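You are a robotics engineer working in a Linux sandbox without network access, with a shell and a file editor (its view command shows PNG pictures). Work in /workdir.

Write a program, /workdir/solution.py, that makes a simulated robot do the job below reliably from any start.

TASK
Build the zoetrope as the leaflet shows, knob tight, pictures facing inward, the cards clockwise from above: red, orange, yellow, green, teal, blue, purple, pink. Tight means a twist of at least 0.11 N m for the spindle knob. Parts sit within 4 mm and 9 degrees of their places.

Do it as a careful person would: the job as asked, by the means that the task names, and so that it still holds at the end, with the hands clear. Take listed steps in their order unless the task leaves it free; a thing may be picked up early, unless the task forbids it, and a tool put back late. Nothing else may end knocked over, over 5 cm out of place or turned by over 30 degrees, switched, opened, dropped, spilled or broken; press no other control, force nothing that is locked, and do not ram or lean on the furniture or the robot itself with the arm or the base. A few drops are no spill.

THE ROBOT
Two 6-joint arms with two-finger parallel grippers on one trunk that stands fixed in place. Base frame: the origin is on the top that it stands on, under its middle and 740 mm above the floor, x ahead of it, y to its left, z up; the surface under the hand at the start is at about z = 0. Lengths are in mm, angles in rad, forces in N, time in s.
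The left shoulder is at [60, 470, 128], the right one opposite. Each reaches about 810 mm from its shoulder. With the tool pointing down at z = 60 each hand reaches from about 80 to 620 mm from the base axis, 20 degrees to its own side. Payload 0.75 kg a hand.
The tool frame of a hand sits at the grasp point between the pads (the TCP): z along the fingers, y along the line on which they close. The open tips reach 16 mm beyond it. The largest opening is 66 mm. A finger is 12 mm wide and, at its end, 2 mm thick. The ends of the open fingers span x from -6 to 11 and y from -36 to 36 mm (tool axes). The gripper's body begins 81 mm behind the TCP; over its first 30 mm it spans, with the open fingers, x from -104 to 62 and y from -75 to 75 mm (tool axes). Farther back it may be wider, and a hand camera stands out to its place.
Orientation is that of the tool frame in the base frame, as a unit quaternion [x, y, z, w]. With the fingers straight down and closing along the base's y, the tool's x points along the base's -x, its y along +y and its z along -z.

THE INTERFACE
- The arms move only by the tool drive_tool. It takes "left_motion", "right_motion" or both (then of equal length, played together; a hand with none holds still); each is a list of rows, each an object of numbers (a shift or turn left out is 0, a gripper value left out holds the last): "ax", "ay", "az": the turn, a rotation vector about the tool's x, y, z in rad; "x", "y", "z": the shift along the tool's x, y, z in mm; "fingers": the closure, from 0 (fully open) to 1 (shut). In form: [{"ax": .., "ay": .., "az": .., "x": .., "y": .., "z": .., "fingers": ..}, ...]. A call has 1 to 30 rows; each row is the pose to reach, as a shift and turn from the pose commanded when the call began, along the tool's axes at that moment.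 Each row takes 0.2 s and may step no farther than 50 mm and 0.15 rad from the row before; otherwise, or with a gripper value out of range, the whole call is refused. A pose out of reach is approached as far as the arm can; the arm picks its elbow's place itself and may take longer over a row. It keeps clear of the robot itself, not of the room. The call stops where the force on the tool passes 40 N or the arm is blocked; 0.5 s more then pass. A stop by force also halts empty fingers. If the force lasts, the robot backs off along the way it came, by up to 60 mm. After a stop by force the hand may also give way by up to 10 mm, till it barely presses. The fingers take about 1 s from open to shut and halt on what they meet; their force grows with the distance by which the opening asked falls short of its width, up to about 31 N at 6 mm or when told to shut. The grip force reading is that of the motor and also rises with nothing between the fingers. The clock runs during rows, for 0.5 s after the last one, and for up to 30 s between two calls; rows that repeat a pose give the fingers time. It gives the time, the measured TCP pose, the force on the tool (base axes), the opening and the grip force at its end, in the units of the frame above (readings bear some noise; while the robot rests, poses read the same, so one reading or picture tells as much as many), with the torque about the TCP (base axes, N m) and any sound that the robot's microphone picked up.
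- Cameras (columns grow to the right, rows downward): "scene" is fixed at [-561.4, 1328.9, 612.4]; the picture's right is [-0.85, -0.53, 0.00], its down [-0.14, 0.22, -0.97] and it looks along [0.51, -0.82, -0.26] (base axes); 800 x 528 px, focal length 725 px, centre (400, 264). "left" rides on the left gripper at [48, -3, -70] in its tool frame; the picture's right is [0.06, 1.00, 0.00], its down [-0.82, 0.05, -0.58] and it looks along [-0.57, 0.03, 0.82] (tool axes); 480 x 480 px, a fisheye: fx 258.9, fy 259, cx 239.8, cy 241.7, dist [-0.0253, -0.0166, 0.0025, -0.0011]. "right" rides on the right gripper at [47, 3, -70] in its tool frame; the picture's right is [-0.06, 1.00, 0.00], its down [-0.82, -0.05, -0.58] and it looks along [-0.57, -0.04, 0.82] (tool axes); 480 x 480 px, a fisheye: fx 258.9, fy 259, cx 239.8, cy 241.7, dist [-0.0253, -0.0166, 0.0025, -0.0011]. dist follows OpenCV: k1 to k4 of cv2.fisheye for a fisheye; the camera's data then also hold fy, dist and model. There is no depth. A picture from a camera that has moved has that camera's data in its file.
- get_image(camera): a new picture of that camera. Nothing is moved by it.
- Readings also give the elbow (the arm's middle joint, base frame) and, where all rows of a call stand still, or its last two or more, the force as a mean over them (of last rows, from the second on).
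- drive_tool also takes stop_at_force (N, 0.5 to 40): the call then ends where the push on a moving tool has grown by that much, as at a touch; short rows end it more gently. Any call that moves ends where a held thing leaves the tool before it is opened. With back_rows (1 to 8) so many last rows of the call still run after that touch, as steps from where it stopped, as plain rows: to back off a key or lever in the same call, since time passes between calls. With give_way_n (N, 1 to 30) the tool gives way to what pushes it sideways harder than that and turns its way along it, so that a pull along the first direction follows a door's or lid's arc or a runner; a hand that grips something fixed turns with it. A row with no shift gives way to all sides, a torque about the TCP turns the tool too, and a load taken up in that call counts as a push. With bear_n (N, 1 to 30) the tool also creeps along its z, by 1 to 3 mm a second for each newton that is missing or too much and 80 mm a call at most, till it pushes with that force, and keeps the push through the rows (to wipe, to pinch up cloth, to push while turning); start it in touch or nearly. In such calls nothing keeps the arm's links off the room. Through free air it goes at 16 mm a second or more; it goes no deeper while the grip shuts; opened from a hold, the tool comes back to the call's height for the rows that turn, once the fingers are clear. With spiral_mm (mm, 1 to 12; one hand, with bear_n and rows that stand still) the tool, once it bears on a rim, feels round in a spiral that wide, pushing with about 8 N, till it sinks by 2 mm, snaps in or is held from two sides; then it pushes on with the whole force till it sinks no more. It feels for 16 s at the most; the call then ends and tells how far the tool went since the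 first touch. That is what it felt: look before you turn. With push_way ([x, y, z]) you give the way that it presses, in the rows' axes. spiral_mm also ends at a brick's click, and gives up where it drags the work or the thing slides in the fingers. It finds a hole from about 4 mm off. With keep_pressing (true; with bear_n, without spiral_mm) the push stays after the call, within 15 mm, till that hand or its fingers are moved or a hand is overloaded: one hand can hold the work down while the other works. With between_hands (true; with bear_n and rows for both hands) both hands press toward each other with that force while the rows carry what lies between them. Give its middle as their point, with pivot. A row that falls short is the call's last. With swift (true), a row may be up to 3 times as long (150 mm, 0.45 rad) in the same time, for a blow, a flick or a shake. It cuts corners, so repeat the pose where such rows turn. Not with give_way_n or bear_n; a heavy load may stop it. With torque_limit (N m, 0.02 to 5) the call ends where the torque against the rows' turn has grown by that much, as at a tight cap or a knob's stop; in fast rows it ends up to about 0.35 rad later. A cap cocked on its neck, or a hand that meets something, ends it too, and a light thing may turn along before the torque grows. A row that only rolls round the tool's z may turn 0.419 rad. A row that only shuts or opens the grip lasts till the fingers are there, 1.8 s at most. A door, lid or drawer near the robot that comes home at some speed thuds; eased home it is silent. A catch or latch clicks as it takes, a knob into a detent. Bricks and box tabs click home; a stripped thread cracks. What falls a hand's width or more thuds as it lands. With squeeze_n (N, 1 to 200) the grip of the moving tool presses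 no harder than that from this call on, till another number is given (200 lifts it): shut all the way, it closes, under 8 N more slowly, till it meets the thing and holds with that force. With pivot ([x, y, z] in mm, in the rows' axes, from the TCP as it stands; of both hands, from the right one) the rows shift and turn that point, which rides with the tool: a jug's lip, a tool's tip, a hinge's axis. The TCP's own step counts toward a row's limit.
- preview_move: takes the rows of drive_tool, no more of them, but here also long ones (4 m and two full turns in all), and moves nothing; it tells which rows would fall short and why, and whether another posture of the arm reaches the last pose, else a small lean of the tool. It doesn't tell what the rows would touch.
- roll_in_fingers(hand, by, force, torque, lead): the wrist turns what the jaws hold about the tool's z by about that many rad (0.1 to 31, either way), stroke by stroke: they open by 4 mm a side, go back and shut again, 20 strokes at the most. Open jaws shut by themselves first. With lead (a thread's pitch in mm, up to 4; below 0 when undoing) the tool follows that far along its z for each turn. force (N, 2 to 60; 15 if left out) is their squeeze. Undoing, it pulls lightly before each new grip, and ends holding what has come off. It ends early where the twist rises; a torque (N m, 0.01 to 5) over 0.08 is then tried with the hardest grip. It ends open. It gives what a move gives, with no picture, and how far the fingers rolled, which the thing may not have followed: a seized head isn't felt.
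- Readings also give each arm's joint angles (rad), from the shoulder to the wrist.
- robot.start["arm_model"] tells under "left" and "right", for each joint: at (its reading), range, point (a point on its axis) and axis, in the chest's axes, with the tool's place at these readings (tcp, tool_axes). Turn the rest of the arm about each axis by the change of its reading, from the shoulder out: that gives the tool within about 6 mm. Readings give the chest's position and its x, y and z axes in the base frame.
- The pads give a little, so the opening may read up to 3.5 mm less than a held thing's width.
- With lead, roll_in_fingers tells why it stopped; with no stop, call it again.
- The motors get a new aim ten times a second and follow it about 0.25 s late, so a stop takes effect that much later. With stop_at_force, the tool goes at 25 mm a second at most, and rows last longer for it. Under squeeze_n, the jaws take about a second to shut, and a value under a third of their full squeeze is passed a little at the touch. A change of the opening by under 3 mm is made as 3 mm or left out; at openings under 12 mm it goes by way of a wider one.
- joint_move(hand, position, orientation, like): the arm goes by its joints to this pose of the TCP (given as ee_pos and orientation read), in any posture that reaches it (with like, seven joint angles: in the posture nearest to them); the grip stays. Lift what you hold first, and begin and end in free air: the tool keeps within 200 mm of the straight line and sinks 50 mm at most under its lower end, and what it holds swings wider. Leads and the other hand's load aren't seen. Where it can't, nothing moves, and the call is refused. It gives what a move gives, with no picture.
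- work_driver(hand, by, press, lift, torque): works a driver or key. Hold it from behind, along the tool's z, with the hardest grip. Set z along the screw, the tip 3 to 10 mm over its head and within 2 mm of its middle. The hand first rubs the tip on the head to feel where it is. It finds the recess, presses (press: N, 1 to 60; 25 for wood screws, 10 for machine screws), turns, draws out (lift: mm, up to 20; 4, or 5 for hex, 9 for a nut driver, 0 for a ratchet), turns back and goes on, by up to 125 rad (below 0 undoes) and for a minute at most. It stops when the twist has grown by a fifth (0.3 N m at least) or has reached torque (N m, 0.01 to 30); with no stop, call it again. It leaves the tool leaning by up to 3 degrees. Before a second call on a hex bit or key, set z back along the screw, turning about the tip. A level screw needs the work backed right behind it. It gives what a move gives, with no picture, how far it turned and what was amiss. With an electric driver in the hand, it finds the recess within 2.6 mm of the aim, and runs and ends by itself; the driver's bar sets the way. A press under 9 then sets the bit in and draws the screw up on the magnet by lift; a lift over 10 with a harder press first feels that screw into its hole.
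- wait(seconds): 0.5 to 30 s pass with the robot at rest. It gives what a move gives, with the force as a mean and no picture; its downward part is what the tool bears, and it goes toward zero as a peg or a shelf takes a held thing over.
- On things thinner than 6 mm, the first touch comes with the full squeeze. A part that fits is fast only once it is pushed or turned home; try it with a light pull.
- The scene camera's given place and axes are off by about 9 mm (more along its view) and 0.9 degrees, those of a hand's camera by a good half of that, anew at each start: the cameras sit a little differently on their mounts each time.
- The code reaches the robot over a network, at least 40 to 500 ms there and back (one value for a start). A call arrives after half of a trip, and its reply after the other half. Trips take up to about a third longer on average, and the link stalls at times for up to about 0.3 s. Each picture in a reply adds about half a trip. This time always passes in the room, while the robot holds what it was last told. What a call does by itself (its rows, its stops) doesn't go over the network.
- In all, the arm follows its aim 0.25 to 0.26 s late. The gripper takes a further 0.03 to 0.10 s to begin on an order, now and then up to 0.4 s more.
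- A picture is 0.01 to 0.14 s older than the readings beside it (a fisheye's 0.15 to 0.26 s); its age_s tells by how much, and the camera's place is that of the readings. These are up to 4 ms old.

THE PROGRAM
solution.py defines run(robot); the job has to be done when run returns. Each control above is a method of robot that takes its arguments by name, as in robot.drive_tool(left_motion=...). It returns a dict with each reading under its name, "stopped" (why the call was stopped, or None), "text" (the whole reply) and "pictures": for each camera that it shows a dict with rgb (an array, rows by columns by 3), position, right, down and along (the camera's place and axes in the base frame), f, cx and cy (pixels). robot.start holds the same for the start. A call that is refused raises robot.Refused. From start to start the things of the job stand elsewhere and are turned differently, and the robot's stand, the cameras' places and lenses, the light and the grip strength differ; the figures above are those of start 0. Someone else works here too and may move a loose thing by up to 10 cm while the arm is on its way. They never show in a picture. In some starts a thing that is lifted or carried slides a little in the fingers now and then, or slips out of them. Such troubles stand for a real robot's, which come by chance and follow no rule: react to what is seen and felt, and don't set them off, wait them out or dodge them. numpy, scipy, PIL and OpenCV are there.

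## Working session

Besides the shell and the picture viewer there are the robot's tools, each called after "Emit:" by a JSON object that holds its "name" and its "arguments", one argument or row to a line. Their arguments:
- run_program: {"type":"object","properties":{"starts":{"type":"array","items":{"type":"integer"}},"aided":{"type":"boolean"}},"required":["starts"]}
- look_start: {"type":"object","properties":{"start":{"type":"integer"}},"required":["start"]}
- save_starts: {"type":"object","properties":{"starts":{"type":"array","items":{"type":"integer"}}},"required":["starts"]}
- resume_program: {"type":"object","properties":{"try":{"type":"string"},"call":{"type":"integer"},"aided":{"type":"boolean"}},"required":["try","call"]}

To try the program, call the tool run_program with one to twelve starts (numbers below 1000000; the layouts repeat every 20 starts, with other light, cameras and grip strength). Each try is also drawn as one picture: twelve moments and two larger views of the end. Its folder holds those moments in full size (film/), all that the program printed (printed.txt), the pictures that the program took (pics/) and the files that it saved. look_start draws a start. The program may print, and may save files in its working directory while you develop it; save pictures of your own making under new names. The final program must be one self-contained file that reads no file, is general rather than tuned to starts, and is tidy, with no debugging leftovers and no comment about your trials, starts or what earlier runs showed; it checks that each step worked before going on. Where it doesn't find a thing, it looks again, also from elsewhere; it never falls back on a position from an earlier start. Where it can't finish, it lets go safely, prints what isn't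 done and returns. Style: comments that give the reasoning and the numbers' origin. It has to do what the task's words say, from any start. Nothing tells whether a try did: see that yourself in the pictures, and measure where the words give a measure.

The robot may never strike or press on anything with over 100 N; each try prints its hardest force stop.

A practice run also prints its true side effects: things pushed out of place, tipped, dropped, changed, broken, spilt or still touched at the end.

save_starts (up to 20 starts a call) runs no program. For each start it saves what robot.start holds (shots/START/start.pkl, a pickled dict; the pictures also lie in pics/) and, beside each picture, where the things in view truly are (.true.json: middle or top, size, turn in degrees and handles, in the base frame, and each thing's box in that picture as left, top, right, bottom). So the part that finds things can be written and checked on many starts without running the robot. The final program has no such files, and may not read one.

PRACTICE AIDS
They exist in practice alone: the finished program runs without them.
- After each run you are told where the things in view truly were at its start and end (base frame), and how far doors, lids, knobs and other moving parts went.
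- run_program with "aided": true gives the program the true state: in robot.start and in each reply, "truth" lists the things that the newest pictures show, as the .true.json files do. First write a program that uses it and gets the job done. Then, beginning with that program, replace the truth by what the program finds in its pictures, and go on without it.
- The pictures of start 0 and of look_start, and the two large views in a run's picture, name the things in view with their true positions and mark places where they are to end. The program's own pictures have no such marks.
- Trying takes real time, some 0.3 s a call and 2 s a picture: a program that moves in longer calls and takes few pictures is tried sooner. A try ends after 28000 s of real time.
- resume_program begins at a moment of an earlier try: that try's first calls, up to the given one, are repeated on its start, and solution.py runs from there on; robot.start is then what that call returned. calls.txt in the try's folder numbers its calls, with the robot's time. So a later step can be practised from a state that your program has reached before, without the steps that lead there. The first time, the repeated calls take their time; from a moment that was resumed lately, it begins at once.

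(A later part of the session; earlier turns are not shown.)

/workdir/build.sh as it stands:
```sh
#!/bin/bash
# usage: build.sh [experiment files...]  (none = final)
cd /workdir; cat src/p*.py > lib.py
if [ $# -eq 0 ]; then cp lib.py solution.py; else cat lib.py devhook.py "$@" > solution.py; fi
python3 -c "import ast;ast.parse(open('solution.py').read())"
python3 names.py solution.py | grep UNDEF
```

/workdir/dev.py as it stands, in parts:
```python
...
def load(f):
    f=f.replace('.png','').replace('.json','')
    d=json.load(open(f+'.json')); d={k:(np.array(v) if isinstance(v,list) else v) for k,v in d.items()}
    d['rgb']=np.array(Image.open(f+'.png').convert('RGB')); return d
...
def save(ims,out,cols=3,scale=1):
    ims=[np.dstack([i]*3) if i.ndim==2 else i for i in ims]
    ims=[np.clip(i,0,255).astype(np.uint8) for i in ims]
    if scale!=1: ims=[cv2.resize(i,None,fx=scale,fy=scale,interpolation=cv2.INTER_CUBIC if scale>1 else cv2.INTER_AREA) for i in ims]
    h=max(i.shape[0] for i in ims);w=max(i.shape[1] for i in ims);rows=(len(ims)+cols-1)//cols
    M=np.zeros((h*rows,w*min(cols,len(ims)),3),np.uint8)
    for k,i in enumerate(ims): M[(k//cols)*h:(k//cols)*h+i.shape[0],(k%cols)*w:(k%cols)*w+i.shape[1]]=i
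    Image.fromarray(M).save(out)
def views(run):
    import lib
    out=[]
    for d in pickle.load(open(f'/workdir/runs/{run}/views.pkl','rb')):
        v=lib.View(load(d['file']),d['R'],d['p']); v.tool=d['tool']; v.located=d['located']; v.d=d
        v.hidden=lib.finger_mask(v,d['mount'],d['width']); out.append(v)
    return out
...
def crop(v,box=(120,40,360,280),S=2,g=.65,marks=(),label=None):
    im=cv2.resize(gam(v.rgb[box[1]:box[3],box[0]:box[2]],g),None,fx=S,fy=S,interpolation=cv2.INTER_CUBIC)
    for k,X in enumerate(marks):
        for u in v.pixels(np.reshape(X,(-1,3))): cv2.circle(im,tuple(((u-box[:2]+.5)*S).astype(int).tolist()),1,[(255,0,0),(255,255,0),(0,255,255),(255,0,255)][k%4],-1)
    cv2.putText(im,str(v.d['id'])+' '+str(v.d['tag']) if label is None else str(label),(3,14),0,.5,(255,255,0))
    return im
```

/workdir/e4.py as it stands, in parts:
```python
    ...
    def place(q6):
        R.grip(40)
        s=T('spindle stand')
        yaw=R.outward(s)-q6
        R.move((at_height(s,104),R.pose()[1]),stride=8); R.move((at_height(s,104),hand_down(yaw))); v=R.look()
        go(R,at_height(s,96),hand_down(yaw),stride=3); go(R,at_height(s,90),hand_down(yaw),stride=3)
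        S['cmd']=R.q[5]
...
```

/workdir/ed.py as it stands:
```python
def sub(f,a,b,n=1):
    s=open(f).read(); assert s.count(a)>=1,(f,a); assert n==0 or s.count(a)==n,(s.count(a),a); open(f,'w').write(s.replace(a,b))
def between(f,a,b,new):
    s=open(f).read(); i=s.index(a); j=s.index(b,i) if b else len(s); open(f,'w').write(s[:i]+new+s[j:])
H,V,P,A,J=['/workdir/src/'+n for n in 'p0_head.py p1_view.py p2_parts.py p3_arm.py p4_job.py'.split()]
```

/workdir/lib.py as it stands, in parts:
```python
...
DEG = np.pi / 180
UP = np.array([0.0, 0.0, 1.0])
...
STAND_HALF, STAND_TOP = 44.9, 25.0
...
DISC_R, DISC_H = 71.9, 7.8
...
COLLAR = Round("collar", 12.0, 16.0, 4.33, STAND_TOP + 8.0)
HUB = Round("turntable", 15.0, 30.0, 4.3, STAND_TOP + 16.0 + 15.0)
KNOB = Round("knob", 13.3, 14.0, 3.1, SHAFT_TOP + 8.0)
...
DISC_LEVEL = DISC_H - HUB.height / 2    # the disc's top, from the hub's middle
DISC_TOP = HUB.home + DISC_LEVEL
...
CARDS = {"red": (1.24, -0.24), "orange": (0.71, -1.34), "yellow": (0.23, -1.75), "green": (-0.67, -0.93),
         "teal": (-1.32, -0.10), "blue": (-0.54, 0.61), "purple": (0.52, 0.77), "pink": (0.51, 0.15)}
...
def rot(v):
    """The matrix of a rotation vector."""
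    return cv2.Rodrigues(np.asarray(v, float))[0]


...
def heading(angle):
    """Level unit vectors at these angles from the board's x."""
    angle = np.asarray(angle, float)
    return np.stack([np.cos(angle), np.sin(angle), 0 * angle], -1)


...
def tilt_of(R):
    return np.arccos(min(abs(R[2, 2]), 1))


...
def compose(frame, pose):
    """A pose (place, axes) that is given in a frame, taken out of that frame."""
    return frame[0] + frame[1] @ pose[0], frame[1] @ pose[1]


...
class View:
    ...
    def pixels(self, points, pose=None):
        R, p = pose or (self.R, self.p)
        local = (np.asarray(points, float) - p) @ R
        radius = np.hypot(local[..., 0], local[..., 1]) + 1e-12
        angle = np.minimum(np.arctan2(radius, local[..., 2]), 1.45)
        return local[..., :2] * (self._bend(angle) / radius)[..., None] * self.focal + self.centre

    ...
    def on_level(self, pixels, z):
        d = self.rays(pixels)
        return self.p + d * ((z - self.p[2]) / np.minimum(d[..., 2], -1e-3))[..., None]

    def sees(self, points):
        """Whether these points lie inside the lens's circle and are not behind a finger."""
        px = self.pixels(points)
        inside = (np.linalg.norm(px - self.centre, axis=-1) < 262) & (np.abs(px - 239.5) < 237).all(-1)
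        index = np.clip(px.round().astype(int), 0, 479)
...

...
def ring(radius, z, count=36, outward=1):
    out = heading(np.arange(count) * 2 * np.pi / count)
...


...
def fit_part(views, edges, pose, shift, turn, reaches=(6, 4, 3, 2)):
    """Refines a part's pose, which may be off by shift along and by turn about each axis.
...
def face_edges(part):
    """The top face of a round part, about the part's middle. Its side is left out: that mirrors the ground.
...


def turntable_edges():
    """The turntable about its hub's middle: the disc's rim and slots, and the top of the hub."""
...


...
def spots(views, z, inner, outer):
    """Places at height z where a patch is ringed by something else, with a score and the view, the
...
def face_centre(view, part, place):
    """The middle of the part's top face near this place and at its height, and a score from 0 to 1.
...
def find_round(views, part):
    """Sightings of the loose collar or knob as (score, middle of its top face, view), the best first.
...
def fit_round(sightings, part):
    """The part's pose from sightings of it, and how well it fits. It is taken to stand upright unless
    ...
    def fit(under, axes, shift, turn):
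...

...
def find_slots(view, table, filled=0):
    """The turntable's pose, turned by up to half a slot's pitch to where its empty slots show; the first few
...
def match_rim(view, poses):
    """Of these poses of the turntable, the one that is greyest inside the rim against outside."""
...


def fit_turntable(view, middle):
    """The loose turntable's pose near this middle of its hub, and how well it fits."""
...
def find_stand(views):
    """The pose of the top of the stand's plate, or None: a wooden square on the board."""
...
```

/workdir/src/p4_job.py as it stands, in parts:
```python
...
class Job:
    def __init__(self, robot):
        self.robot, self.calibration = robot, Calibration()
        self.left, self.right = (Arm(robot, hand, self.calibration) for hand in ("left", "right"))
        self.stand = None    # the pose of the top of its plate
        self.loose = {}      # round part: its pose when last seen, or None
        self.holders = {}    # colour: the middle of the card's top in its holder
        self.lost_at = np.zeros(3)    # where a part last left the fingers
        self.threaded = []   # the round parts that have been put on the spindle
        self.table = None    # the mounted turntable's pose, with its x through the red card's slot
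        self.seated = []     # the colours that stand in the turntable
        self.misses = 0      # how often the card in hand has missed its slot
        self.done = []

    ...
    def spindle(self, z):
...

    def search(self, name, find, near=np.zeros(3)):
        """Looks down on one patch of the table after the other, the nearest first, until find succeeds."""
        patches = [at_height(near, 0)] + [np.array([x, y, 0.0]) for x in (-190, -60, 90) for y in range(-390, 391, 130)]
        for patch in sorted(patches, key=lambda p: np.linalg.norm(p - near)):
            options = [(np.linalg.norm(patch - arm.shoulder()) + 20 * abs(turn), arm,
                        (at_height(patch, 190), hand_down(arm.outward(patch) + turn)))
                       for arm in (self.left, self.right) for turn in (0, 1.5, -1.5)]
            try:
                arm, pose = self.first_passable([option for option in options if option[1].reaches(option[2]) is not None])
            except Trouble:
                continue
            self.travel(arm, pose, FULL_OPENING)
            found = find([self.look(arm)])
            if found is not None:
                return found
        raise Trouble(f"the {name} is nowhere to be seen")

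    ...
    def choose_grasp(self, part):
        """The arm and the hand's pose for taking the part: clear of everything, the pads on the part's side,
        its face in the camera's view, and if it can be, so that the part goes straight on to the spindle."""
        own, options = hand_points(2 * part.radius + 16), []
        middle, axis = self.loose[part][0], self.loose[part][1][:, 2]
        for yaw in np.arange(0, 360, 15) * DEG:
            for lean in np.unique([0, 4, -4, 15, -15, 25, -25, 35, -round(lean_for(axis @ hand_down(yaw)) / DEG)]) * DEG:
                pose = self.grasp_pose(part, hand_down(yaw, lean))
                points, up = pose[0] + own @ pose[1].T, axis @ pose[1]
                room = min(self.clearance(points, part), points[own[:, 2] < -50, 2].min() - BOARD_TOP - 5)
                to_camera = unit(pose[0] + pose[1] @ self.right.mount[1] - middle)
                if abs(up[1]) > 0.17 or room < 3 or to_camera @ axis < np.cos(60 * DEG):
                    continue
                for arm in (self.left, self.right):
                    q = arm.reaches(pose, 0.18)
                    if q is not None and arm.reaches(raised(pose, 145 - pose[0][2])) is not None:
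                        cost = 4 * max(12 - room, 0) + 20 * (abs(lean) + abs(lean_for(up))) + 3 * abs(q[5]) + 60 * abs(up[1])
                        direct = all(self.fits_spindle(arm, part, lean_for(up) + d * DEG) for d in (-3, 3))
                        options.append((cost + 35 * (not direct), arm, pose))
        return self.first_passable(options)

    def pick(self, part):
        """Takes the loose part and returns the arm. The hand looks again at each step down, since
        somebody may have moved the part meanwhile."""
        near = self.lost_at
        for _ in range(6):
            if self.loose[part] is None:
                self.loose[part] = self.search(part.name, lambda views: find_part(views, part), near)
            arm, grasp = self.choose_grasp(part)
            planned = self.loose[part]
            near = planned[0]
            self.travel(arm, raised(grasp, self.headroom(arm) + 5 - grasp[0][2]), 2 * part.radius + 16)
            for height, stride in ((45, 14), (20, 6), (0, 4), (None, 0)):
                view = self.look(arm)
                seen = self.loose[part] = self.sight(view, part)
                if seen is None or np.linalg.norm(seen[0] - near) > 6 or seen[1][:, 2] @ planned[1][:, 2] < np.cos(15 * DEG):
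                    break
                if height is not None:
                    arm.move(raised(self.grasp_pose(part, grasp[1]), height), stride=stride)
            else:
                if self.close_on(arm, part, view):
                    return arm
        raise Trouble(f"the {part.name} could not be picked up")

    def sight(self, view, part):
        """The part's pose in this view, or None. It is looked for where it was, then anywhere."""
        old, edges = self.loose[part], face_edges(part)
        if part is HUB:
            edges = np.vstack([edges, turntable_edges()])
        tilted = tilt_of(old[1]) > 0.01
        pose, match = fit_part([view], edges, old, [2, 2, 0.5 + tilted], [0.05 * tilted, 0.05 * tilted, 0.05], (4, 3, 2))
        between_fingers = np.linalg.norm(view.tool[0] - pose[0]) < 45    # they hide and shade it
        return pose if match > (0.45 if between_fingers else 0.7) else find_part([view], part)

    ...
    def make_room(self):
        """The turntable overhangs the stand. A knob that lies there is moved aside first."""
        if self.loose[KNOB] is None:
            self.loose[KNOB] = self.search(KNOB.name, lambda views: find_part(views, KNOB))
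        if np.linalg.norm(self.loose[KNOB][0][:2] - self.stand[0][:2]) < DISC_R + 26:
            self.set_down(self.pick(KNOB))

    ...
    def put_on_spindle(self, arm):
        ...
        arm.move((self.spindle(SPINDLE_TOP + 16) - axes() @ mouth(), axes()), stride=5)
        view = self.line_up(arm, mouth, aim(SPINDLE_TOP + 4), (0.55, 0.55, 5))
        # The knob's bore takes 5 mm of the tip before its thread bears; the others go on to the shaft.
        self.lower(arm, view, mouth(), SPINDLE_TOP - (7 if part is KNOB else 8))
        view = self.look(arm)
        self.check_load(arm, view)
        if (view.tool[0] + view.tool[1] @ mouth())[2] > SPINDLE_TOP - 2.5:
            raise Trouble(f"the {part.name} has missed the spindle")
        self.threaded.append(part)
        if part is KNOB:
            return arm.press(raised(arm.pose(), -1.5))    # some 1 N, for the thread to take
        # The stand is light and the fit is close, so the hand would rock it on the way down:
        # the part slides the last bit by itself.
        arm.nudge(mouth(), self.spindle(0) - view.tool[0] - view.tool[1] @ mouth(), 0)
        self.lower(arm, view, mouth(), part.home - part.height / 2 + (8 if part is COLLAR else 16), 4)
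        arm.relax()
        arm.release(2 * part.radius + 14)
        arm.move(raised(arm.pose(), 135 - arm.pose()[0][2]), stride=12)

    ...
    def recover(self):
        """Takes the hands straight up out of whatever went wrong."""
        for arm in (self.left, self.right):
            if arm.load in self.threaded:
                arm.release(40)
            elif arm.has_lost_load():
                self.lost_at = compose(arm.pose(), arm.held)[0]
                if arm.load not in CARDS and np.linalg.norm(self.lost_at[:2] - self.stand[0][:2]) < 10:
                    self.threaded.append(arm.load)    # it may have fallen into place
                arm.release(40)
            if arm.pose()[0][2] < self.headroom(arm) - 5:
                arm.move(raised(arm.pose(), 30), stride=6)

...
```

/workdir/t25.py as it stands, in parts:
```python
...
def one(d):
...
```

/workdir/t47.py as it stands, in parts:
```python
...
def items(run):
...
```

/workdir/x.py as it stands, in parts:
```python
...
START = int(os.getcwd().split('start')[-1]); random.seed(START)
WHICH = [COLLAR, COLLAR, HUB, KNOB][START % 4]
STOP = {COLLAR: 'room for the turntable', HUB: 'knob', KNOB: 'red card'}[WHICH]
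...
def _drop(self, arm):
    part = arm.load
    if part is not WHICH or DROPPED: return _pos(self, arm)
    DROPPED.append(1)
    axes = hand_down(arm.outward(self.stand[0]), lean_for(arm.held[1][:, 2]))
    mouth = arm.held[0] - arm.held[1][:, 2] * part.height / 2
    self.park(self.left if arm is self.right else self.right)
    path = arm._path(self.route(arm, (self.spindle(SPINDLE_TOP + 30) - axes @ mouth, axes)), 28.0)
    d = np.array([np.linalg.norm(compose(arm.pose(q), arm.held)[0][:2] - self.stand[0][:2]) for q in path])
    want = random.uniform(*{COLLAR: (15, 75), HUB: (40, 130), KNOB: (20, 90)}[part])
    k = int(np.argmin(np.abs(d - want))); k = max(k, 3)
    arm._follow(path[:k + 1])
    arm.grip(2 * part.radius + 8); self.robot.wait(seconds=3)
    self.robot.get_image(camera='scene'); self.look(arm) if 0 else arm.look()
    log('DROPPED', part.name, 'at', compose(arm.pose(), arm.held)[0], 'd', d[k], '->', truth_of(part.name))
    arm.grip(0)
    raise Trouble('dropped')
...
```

```bash
cd /workdir && cat t25.py | head -30; cat dev.py | head -50; for k in 1 3 4 5 6 7 8 9 11; do echo == $k; grep -A14 DROPPED runs/044_start$k/log.txt | grep "look\|search" | cut -c1-120 | head -4; done
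```

```text
from dev import *
from lib import *
import lib,sys,pickle
np.set_printoptions(precision=1,suppress=True,linewidth=200)
def one(d):
    v=lib.View(load(d['file']),d['R'],d['p']); v.tool=d['tool']; v.located=d['located']; v.d=d; v.hidden=lib.finger_mask(v,d['mount'],d['width']); return v
def cases(run):
    D=pickle.load(open(f'runs/{run}/views.pkl','rb')); L=open(f'runs/{run}/log.txt').read()
    o=np.r_[D[0]['truth']['zoetrope kit board']['centre'][:2],0]
    for b in L.split('CHECKPOINT '):
        c=b.split()[0] if b.strip() else ''
        if c not in CARDS or 'insert_card' not in b: continue
        g=int(re.findall(r'line_up -> v(\d+)',b[:b.index('insert_card')])[-1]); ins=b[b.index('insert_card'):]
        top=np.array(D[g]['truth'][c+' picture card']['centre'])-o+[0,0,40]
        h=within(D[g]['tool'],(top,np.eye(3))); up=unit(h[1][:,2]*[1,0,1]); n=np.array([0,np.sign(h[1][1,0]),0]); prior=(h[0]*[1,0,1],np.c_[n,np.cross(up,n),up])
        first=ins.split('lower')[0]; ids=[int(x) for x in re.findall(r'look \w+ -> v(\d+)',first)]
        cen=np.array([within(D[i]['tool'],(np.array(D[i]['truth'][c+' picture card']['centre'])-o,np.eye(3)))[0] for i in ids])
        yield c,D,ids,prior,cen
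if __name__=='__main__':
  ims=[]
  for run in ['021_start3','021_start5','022_start1','022_start2','022_start4','022_start7','022_start8']:
    for c,D,ids,prior,cen in cases(run):
        d=(cen.mean(0)-(prior[0]-40*prior[1][:,2]))@prior[1]; v=one(D[ids[0]]); f=fit_held_card(v,prior,PINCH); e=((f[0]-40*f[1][:,2])-cen.mean(0))@prior[1]
        if run[-1] in '378' or abs(d[1:]).max()>2: print(run[-1],c,D[ids[0]]['hand'][0],'true-prior(n,t,up)',d,'tilt',D[ids[0]]['truth'][c+' picture card']['tilt'],'fit-true',e)
        if run in('022_start8','022_start7') and c in('teal','blue','green'):
            p=(cen.mean(0)+40*prior[1][:,2],prior[1]); vh=v.from_hand(); s=np.sign(within(p,(vh.p,vh.R))[0][1])
            ims.append(crop(vh,(205,70,275,330),4,marks=[p[0]+np.array([[x,y*s,z] for x in(-1.5,1.5) for y,z in((-22,0),(22,0),(22,-72),(22,-36))])@p[1].T]))
  save(ims,'v/a.png',6)
import json,numpy as np,cv2,pickle,glob,os,re
from PIL import Image
def load(f):
    f=f.replace('.png','').replace('.json','')
    d=json.load(open(f+'.json')); d={k:(np.array(v) if isinstance(v,list) else v) for k,v in d.items()}
    d['rgb']=np.array(Image.open(f+'.png').convert('RGB')); return d
def truth(i):
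    t={}
    for c in ('scene','left','right'):
        for th in json.load(open(f'/workdir/shots/{i%20}/pics/000_{c}.true.json'))['things']: t[th['name']]=th
    return t
def save(ims,out,cols=3,scale=1):
    ims=[np.dstack([i]*3) if i.ndim==2 else i for i in ims]
    ims=[np.clip(i,0,255).astype(np.uint8) for i in ims]
    if scale!=1: ims=[cv2.resize(i,None,fx=scale,fy=scale,interpolation=cv2.INTER_CUBIC if scale>1 else cv2.INTER_AREA) for i in ims]
    h=max(i.shape[0] for i in ims);w=max(i.shape[1] for i in ims);rows=(len(ims)+cols-1)//cols
    M=np.zeros((h*rows,w*min(cols,len(ims)),3),np.uint8)
    for k,i in enumerate(ims): M[(k//cols)*h:(k//cols)*h+i.shape[0],(k%cols)*w:(k%cols)*w+i.shape[1]]=i
    Image.fromarray(M).save(out)
def views(run):
    import lib
    out=[]
    for d in pickle.load(open(f'/workdir/runs/{run}/views.pkl','rb')):
        v=lib.View(load(d['file']),d['R'],d['p']); v.tool=d['tool']; v.located=d['located']; v.d=d
        v.hidden=lib.finger_mask(v,d['mount'],d['width']); out.append(v)
    return out
def gam(im,g=.65): return (255*(np.clip(im,0,255)/255)**g).astype(np.uint8)
def rectify(v,c,ex,ey,half,res,g=.6,tick=10):
    a=np.arange(-half[0],half[0],res); b=np.arange(-half[1],half[1],res)
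    X=np.array(c,float)+a[None,:,None]*np.array(ex)+b[:,None,None]*np.array(ey)
    u=v.pixels(X).astype(np.float32)
    im=cv2.remap(gam(v.rgb,g),u[...,0],u[...,1],cv2.INTER_CUBIC)
    if tick:
      for k in range(-int(half[0]//tick)*tick,int(half[0]),tick):
        x=int((k+half[0])/res); cv2.line(im,(x,0),(x,8),(255,255,0)); cv2.putText(im,str(k),(x-8,20),0,.35,(255,255,0))
      for k in range(-int(half[1]//tick)*tick,int(half[1]),tick):
        x=int((k+half[1])/res); cv2.line(im,(0,x),(8,x),(255,255,0)); cv2.putText(im,str(k),(10,x+4),0,.35,(255,255,0))
    return im
def crop(v,box=(120,40,360,280),S=2,g=.65,marks=(),label=None):
    im=cv2.resize(gam(v.rgb[box[1]:box[3],box[0]:box[2]],g),None,fx=S,fy=S,interpolation=cv2.INTER_CUBIC)
    for k,X in enumerate(marks):
        for u in v.pixels(np.reshape(X,(-1,3))): cv2.circle(im,tuple(((u-box[:2]+.5)*S).astype(int).tolist()),1,[(255,0,0),(255,255,0),(0,255,255),(255,0,255)][k%4],-1)
    cv2.putText(im,str(v.d['id'])+' '+str(v.d['tag']) if label is None else str(label),(3,14),0,.5,(255,255,0))
    return im
== 1
    search collar  [ -6.1  -4.  119.2] [call 116 t 100]
      look right -> v16  [ -5.4  -4.7 189.4][ 0.2 -0.3 56.2]  w66.1 
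      look right -> v17  [-61.   -0.9 186.9][-0.3 -0.2 62.3]  w66.1 
== 3
    search knob  [ 12.  -35.3 117.7] [call 127 t 183]
      look right -> v32  [ 11.8 -35.3 188.1][-0.1  0.1 51.6]  w66.1 
      look right -> v33  [-58.9   1.8 189.8][-0.1 -0.  61.2]  w66.1 
== 4
    search collar  [ -9.6 -17.2 120.7] [call 62 t 95]
      look right -> v16  [ -8.5 -15.7 191.4][ 0.1 -0.  55.8]  w66.0 
      look right -> v17  [-59.8   1.1 189.6][-0.2 -0.2 62.2]  w66.0 
== 5
    search collar  [-23.  -25.1 121.6] [call 61 t 114]
      look right -> v16  [-22.1 -25.5 190.1][-0.1  0.2 57.2]  w65.9 
      look right -> v17  [-61.2   0.1 190.1][ 0.2 -0.1 62.5]  w65.9 
== 6
    search turntable  [-27.2  86.6 122.8] [call 97 t 134]
      look left -> v25  [-26.9  86.6 188. ][ -0.1   0.  -58.6]  w66.0 
      look left -> v26  [-59.8 130.  190.9][  0.2  -0.  -59.3]  w66.0 
== 7
    search knob  [-15.8 -44.8 120.6] [call 209 t 286]
      look right -> v37  [-15.3 -44.5 187.8][-0.1  0.  53.7]  w66.0 
      look right -> v38  [-59.    0.4 190.8][ 0.2 -0.2 60.8]  w66.0 
== 8
    search collar  [-11.7 -12.  120.5] [call 61 t 95]
      look right -> v16  [-11.3 -11.6 183.9][-0.3 -0.4 55.9]  w66.0 
      look right -> v17  [-59.4   1.5 190. ][ 0.   0.2 61.5]  w66.0 
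== 9
    search collar  [-12.2 -20.8 122. ] [call 61 t 94]
      look right -> v16  [-12.6 -21.2 190.2][ 0.   0.4 55.4]  w65.9 
      look right -> v17  [-59.8  -0.4 190.7][ 0.1 -0.1 61.5]  w65.9 
== 11
    search knob  [ -8.  -50.3 120. ] [call 137 t 181]
      look right -> v35  [ -7.  -50.1 191.7][ 0.1  0.2 52.2]  w66.1 
      look right -> v36  [-59.9  -0.  191.5][-0.1  0.  61.2]  w66.1 
```

```bash
cd /workdir && cat > t60.py <<'E'
from t25 import *
C=[(1,16),(4,16),(5,16),(8,16),(9,16),(3,32),(7,37),(11,35),(2,24),(6,25),(10,24),(0,16)]
def V(k,i): return one(pickle.load(open(f'runs/044_start{k}/views.pkl','rb'))[i])
if __name__=='__main__':
    save([crop(V(k,i),(120,120,360,360),1.6,label=k) for k,i in C],'v/a.png',4)
E
python3 t60.py
```

```text
(no output)
```

View /workdir/v/a.png

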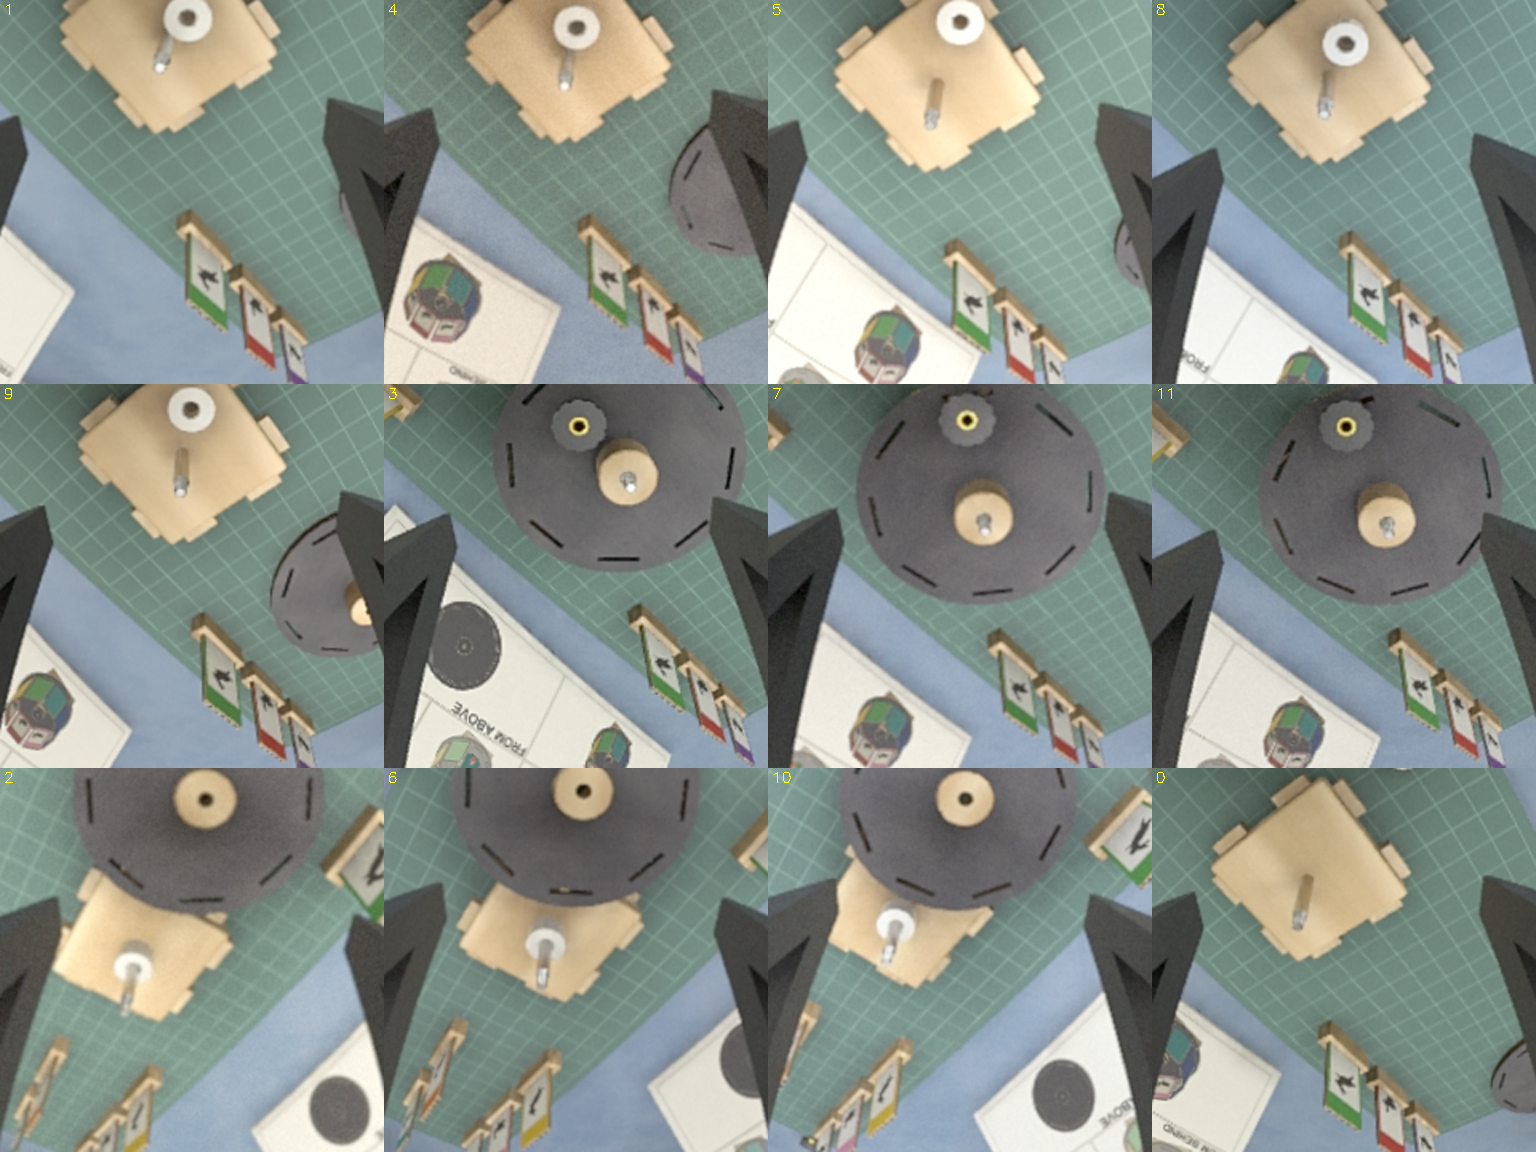

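```bash
cd /workdir && python3 - <<'E'
from ed import *
between(P,'def fit_turntable(view, middle):','def find_stand(views):','''def fit_turntable(view, hub, propped):
    """The loose turntable's pose, with its hub in the line of sight to this place, and how well it fits. It lies
    flat, or it is propped up at one side: by 9 degrees on the stand's plate, by twice that on the collar."""
    steps, poses = np.arange(-12.0, 12.1, 2), []
    turns = heading(np.arange(12) * 30 * DEG)[:, None] * np.array([[9], [18]]) * DEG
    for axes in [rot(turn) for turn in turns.reshape(-1, 3)] if propped else [np.eye(3)]:
        middle = view.on_level(view.pixels(hub), 27 + DISC_R * np.sin(tilt_of(axes))) - 7 * axes[:, 2]
        poses += [(middle + [x, y, z], axes) for x in steps for y in steps for z in ((0,) if propped else (-4, 0, 4))]
    play = 0.1 if propped else 0.02
    pose = fit_part([view], ring(DISC_R, DISC_LEVEL, 64), match_rim(view, poses), 3, [play, play, 0], (4, 3))[0]
    edges = np.vstack([turntable_edges(), face_edges(HUB)])
    return fit_part([view], edges, find_slots(view, pose), 2, [1.5 * play, 1.5 * play, 0.1], (3, 2))


def fits_on_ledge(view, part, ledge):
    """Poses of a collar or knob that may have fallen on the stand or the turntable, and how well they fit.
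    ledge is the middle of that top. The part need not stand out from it, so its whole width is scanned."""
    steps = np.arange(-60.0, 61, 24)
    tops = sorted((face_centre(view, part, ledge + [x, y, part.height]) for x in steps for y in steps), key=lambda top: -top[1])
    return [fit_part([view], face_edges(part), (top - part.height / 2 * UP, np.eye(3)), [3, 3, 0.3], 0, (4, 3, 2))
            for top, _ in tops[:5] if 12 < np.linalg.norm((top - ledge)[:2]) < DISC_R]


def find_part(views, part, ledge=None):
    """The pose of a loose round part in these views, or None. With a ledge, the part has been dropped."""
    if part is HUB:    # a wooden hub in a grey disc
        fits = [fit_turntable(view, place, propped) for _, place, view in spots(views, 28.0, (wooden, 4, 12), (grey, 34, 54))[:3]
                for propped in {False, ledge is not None}]
    else:
        sightings = find_round(views, part)
        fits = [fit_round([s for s in sightings if np.linalg.norm(s[1] - first[1]) < 12][:3], part) for first in sightings[:3]]
        fits += [] if ledge is None else fits_on_ledge(views[0], part, ledge)
    pose, match = max(fits, key=lambda fit: fit[1], default=(None, 0))
    return pose if match > 0.55 else None


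''')
E
./build.sh devrun.py x.py
cat > t61.py <<'E'
from t60 import *
import time
for k,i0 in C:
    D=pickle.load(open(f'runs/044_start{k}/views.pkl','rb')); part=[COLLAR,COLLAR,HUB,KNOB][k%4]
    o=np.r_[D[0]['truth']['zoetrope kit board']['centre'][:2],0]
    for i in range(i0,i0+5):
        v=one(D[i]); T=[t for n,t in D[i]['truth'].items() if n.endswith(part.name)][0]; tr=np.array(T['centre'])-o
        ledge=np.array([10,0,DISC_TOP if part is KNOB else STAND_TOP]); t0=time.time()
        r=find_part([v],part,ledge); t1=time.time()-t0
        if part is HUB: ms=[[round(fit_turntable(v,pl,pr)[1],2) for pr in (False,True)] for _, pl, _ in spots([v], 28.0, (wooden, 4, 12), (grey, 34, 54))[:1]]
        else:
            s=find_round([v],part); ms=[round(fit_round([f],part)[1],2) for f in s[:2]],sorted([round(f[1],2) for f in fits_on_ledge(v,part,ledge)])[::-1]
        print(k,i,part.name,'sees',v.sees(tr),None if r is None else (r[0]-tr,round(tilt_of(r[1])/DEG,1),T['tilt']),str(ms).replace('np.float64',''),'%.1fs'%t1)
E
python3 t61.py
```

```text
1 16 collar sees True (array([-0.1, -0.1,  0. ]), np.float64(0.0), 0) ([], [(0.93), (0.33), (0.31), (0.31), (0.22)]) 0.2s
1 17 collar sees True (array([-0. ,  0.1,  0. ]), np.float64(0.0), 0) ([(0.45)], [(0.95), (0.33), (0.31), (0.23)]) 0.2s
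1 18 collar sees True (array([-0.1, -0.3,  0. ]), np.float64(0.0), 0) ([], [(0.9), (0.35), (0.33), (0.24)]) 0.2s
1 19 collar sees True (array([-0.2,  0.5,  0. ]), np.float64(0.0), 0) ([], [(0.85), (0.41), (0.32)]) 0.2s
1 20 collar sees True (array([-0.1, -0.1,  0. ]), np.float64(0.0), 0) ([], [(0.91), (0.33)]) 0.2s
4 16 collar sees True (array([0.3, 0.2, 0. ]), np.float64(0.0), 0) ([], [(0.95), (0.35), (0.35), (0.33), (0.24)]) 0.2s
4 17 collar sees True (array([0.4, 0.2, 0. ]), np.float64(0.0), 0) ([], [(0.93), (0.34), (0.29), (0.24)]) 0.2s
4 18 collar sees True (array([0.2, 0.1, 0. ]), np.float64(0.0), 0) ([(0.46), (0.48)], [(0.81), (0.35), (0.28)]) 0.2s
4 19 collar sees True (array([0.3, 0.2, 0. ]), np.float64(0.0), 0) ([], [(0.92), (0.38), (0.36), (0.35)]) 0.2s
4 20 collar sees True (array([0.2, 0.8, 0. ]), np.float64(0.0), 0) ([], [(0.94), (0.37), (0.3)]) 0.2s
5 16 collar sees True (array([-0.5, -0.6,  0. ]), np.float64(0.0), 0) ([], [(0.92), (0.92), (0.19), (0.18)]) 0.2s
5 17 collar sees True (array([-0.4, -0.5,  0. ]), np.float64(0.0), 0) ([], [(0.91), (0.91), (0.3), (0.3)]) 0.2s
5 18 collar sees True (array([-0.7, -0.8,  0. ]), np.float64(0.0), 0) ([], [(0.74), (0.74), (0.22)]) 0.2s
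5 19 collar sees True (array([-0.5, -0.7,  0. ]), np.float64(0.0), 0) ([(0.55)], [(0.85), (0.85), (0.39), (0.32)]) 0.2sTraceback (most recent call last):
  File "/workdir/t61.py", line 7, in <module>
    v=one(D[i]); T=[t for n,t in D[i]['truth'].items() if n.endswith(part.name)][0]; tr=np.array(T['centre'])-o
          ~^^^
IndexError: list index out of range
```

```bash
cd /workdir && sed -i 's/for i in range(i0,i0+5):/for i in range(i0,min(len(D),i0+4)):/; s/^for k,i0 in C:/for k,i0 in C[3:]:/' t61.py && python3 t61.py | sed 's/np.float64//g;s/array//g'
```

```text
8 16 collar sees True (([-0.1, -0.5,  0. ]), (0.0), 0) ([], [(0.93), (0.93), (0.27), (0.25), (0.18)]) 0.2s
8 17 collar sees True (([-0.1, -0.4,  0. ]), (0.0), 0) ([], [(0.96), (0.95), (0.24), (0.23), (0.14)]) 0.2s
8 18 collar sees True (([-0.2, -0.6,  0. ]), (0.0), 0) ([(0.47)], [(0.89), (0.89), (0.37), (0.31), (0.28)]) 0.2s
8 19 collar sees True (([-0.3, -0.2,  0. ]), (0.0), 0) ([], [(0.89), (0.89), (0.28)]) 0.2s
9 16 collar sees True (([-0. , -0.7,  0. ]), (0.0), 0) ([], [(0.96), (0.96), (0.29), (0.29)]) 0.2s
9 17 collar sees True (([-0.1, -0.5,  0. ]), (0.0), 0) ([], [(0.96), (0.96), (0.29), (0.28), (0.14)]) 0.2s
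9 18 collar sees True (([-0.2, -0.8,  0. ]), (0.0), 0) ([(0.36)], [(0.92), (0.92), (0.37), (0.31), (0.26)]) 0.2s
9 19 collar sees True (([-0.2, -0.7,  0. ]), (0.0), 0) ([], [(0.95), (0.95)]) 0.2s
3 32 knob sees True (([-0.4,  0.1, -0.2]), (0.0), 0) ([], [(0.92), (0.92), (0.3), (0.23), (0.19)]) 0.2s
3 33 knob sees True (([-0.2,  0.2, -0.2]), (0.0), 0) ([], [(0.76), (0.25), (0.18), (0.18)]) 0.2s
3 34 knob sees True (([-0.7, -0. , -0.2]), (0.0), 0) ([], [(0.66), (0.33), (0.26), (0.11)]) 0.2s
3 35 knob sees True (([-0.5,  0.2, -0.2]), (0.0), 0) ([], [(0.91), (0.91), (0.3), (0.03)]) 0.2s
7 37 knob sees True (([-0.1, -0.3,  0.8]), (0.0), 1) ([], [(0.87), (0.2), (0.17), (0.08)]) 0.2s
7 38 knob sees True (([-0.2,  0.1,  0.8]), (0.0), 1) ([], [(0.71), (0.4), (0.15)]) 0.2s
7 39 knob sees True (([-0.6, -0.9,  0.8]), (0.0), 1) ([], [(0.8), (0.26), (0.26), (0.08), (0.06)]) 0.2s
7 40 knob sees True (([ 0.2, -0.6,  0.8]), (0.0), 1) ([], [(0.87), (0.1), (0.09), (0.06)]) 0.2s
11 35 knob sees True (([ 0.1, -0.7,  0.8]), (0.0), 1) ([], [(0.9), (0.26), (0.17)]) 0.2s
11 36 knob sees True (([ 0.1, -0.4,  0.8]), (0.0), 1) ([], [(0.87), (0.19), (0.05)]) 0.2s
11 37 knob sees True (([-0.2, -1.1,  0.8]), (0.0), 1) ([], [(0.7), (0.23), (0.07)]) 0.2s
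11 38 knob sees True (([ 0.3, -0.9,  0.8]), (0.0), 1) ([], [(0.9), (0.39), (0.28), (0.15)]) 0.2s
2 24 turntable sees True (([-0.3, -0.2, -0.2]), (7.8), 8) [[(0.5), (0.84)]] 0.5s
2 25 turntable sees True (([-0.2, -0.5, -0.3]), (7.4), 8) [[(0.39), (0.81)]] 0.6s
2 26 turntable sees True (([-0.1, -0.4, -0.5]), (7.6), 8) [[(0.42), (0.89)]] 0.4s
2 27 turntable sees True (([-0.1, -0.3, -0.1]), (7.4), 8) [[(0.41), (0.88)]] 0.5s
6 25 turntable sees True (([ 0.4,  0.3, -0.5]), (9.1), 9) [[(0.21), (0.88)]] 0.5s
6 26 turntable sees True (([ 0.5, -0. , -0.5]), (8.9), 9) [[(0.42), (0.88)]] 0.5s
6 27 turntable sees True (([ 0.8,  0.5, -1.1]), (8.5), 9) [[(0.38), (0.87)]] 0.5s
6 28 turntable sees True (([ 0.6, -0.1, -0.7]), (9.0), 9) [[(0.46), (0.92)]] 0.5s
10 24 turntable sees True (([-0. ,  0.2, -0.4]), (9.1), 9) [[(0.23), (0.88)]] 0.5s
10 25 turntable sees True (([ 0.3,  0. , -0.6]), (9.3), 9) [[(0.44), (0.89)]] 0.6s
10 26 turntable sees True (([ 0.5,  0.3, -0.6]), (8.8), 9) [[(0.36), (0.86)]] 0.6s
10 27 turntable sees True (([-0.3, -0. , -0.9]), (9.0), 9) [[(0.45), (0.9)]] 0.5s
0 16 collar sees True (([ 0.1, -0.6,  0. ]), (0.0), 0) ([(0.97), (0.34)], [(0.27), (0.26), (0.22), (0.18)]) 0.2s
0 17 collar sees True (([-0.1, -0.5,  0.1]), (0.0), 0) ([(0.92)], [(0.43), (0.36), (0.34), (0.24), (0.23)]) 0.2s
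0 18 collar sees True (([ 0. , -0.5,  0.1]), (0.0), 0) ([(0.86)], [(0.38), (0.33), (0.29), (0.29)]) 0.2s
0 19 collar sees True (([ 0.1, -0.5,  0.1]), (0.0), 0) ([(0.86)], [(0.32), (0.27), (0.26), (0.2), (0.18)]) 0.2s
```

```bash
cd /workdir && python3 - <<'E'
from ed import *
sub(J,'''        self.lost_at = np.zeros(3)    # where a part last left the fingers
''','''        self.left_at = {}    # round part: where it last left the fingers
''')
sub(J,'''        near = self.lost_at
        for _ in range(6):
            if self.loose[part] is None:
                self.loose[part] = self.search(part.name, lambda views: find_part(views, part), near)
            arm, grasp = self.choose_grasp(part)
            planned = self.loose[part]
            near = planned[0]
''','''        near = self.left_at.get(part, np.zeros(3))
        for _ in range(6):
            planned = self.loose[part] = self.loose[part] or self.search(part.name, lambda views: self.find(views, part), near)
            near = planned[0]
            try:
                arm, grasp = self.choose_grasp(part)
            except Trouble:    # it may lie otherwise than it seemed
                self.loose[part] = None
                continue
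''')
sub(J,'''else 0.7) else find_part([view], part)''','''else 0.7) else self.find([view], part)''')
sub(J,'''    def search(self, name, find, near=np.zeros(3)):''','''    def find(self, views, part):
        """A part that has been in the hand may also have come to rest on the stand or the turntable."""
        ledge = self.spindle(STAND_TOP if self.table is None else DISC_TOP)
        return find_part(views, part, ledge if part in self.left_at else None)

    def search(self, name, find, near=np.zeros(3)):''')
sub(J,'''lambda views: find_part(views, KNOB))''','''lambda views: self.find(views, KNOB))''')
sub(J,'''        self.threaded.append(part)
        if part is KNOB:
            return arm.press''','''        self.threaded.append(part)
        self.left_at[part] = self.spindle(part.home)
        if part is KNOB:
            return arm.press''')
sub(J,'''                self.lost_at = compose(arm.pose(), arm.held)[0]
                if arm.load not in CARDS and np.linalg.norm(self.lost_at[:2] - self.stand[0][:2]) < 10:
''','''                place = self.left_at[arm.load] = compose(arm.pose(), arm.held)[0]
                if arm.load not in CARDS and np.linalg.norm(place[:2] - self.stand[0][:2]) < 10:
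''')
sub(J,'or room < 3 or','or room < 2 or')
sub(P,'With a ledge, the part has been dropped.','With a ledge, the part may have been dropped.')
E
grep -n "left_at" src/p4_job.py
```

```text
44:        self.left_at = {}    # round part: where it last left the fingers
180:        return find_part(views, part, ledge if part in self.left_at else None)
237:        near = self.left_at.get(part, np.zeros(3))
384:        self.left_at[part] = self.spindle(part.home)
677:                place = self.left_at[arm.load] = compose(arm.pose(), arm.held)[0]
```

```bash
cd /workdir && sed -i 's/{COLLAR: (15, 75), HUB: (40, 130), KNOB: (20, 90)}/{COLLAR: (8, 70), HUB: (30, 120), KNOB: (20, 90)}/; s/\[COLLAR, COLLAR, HUB, KNOB\]\[START % 4\]/[COLLAR, HUB, KNOB][START % 3]/' x.py && ./build.sh devrun.py x.py; cp x.py x_drop.py
```

```text
(no output)
```

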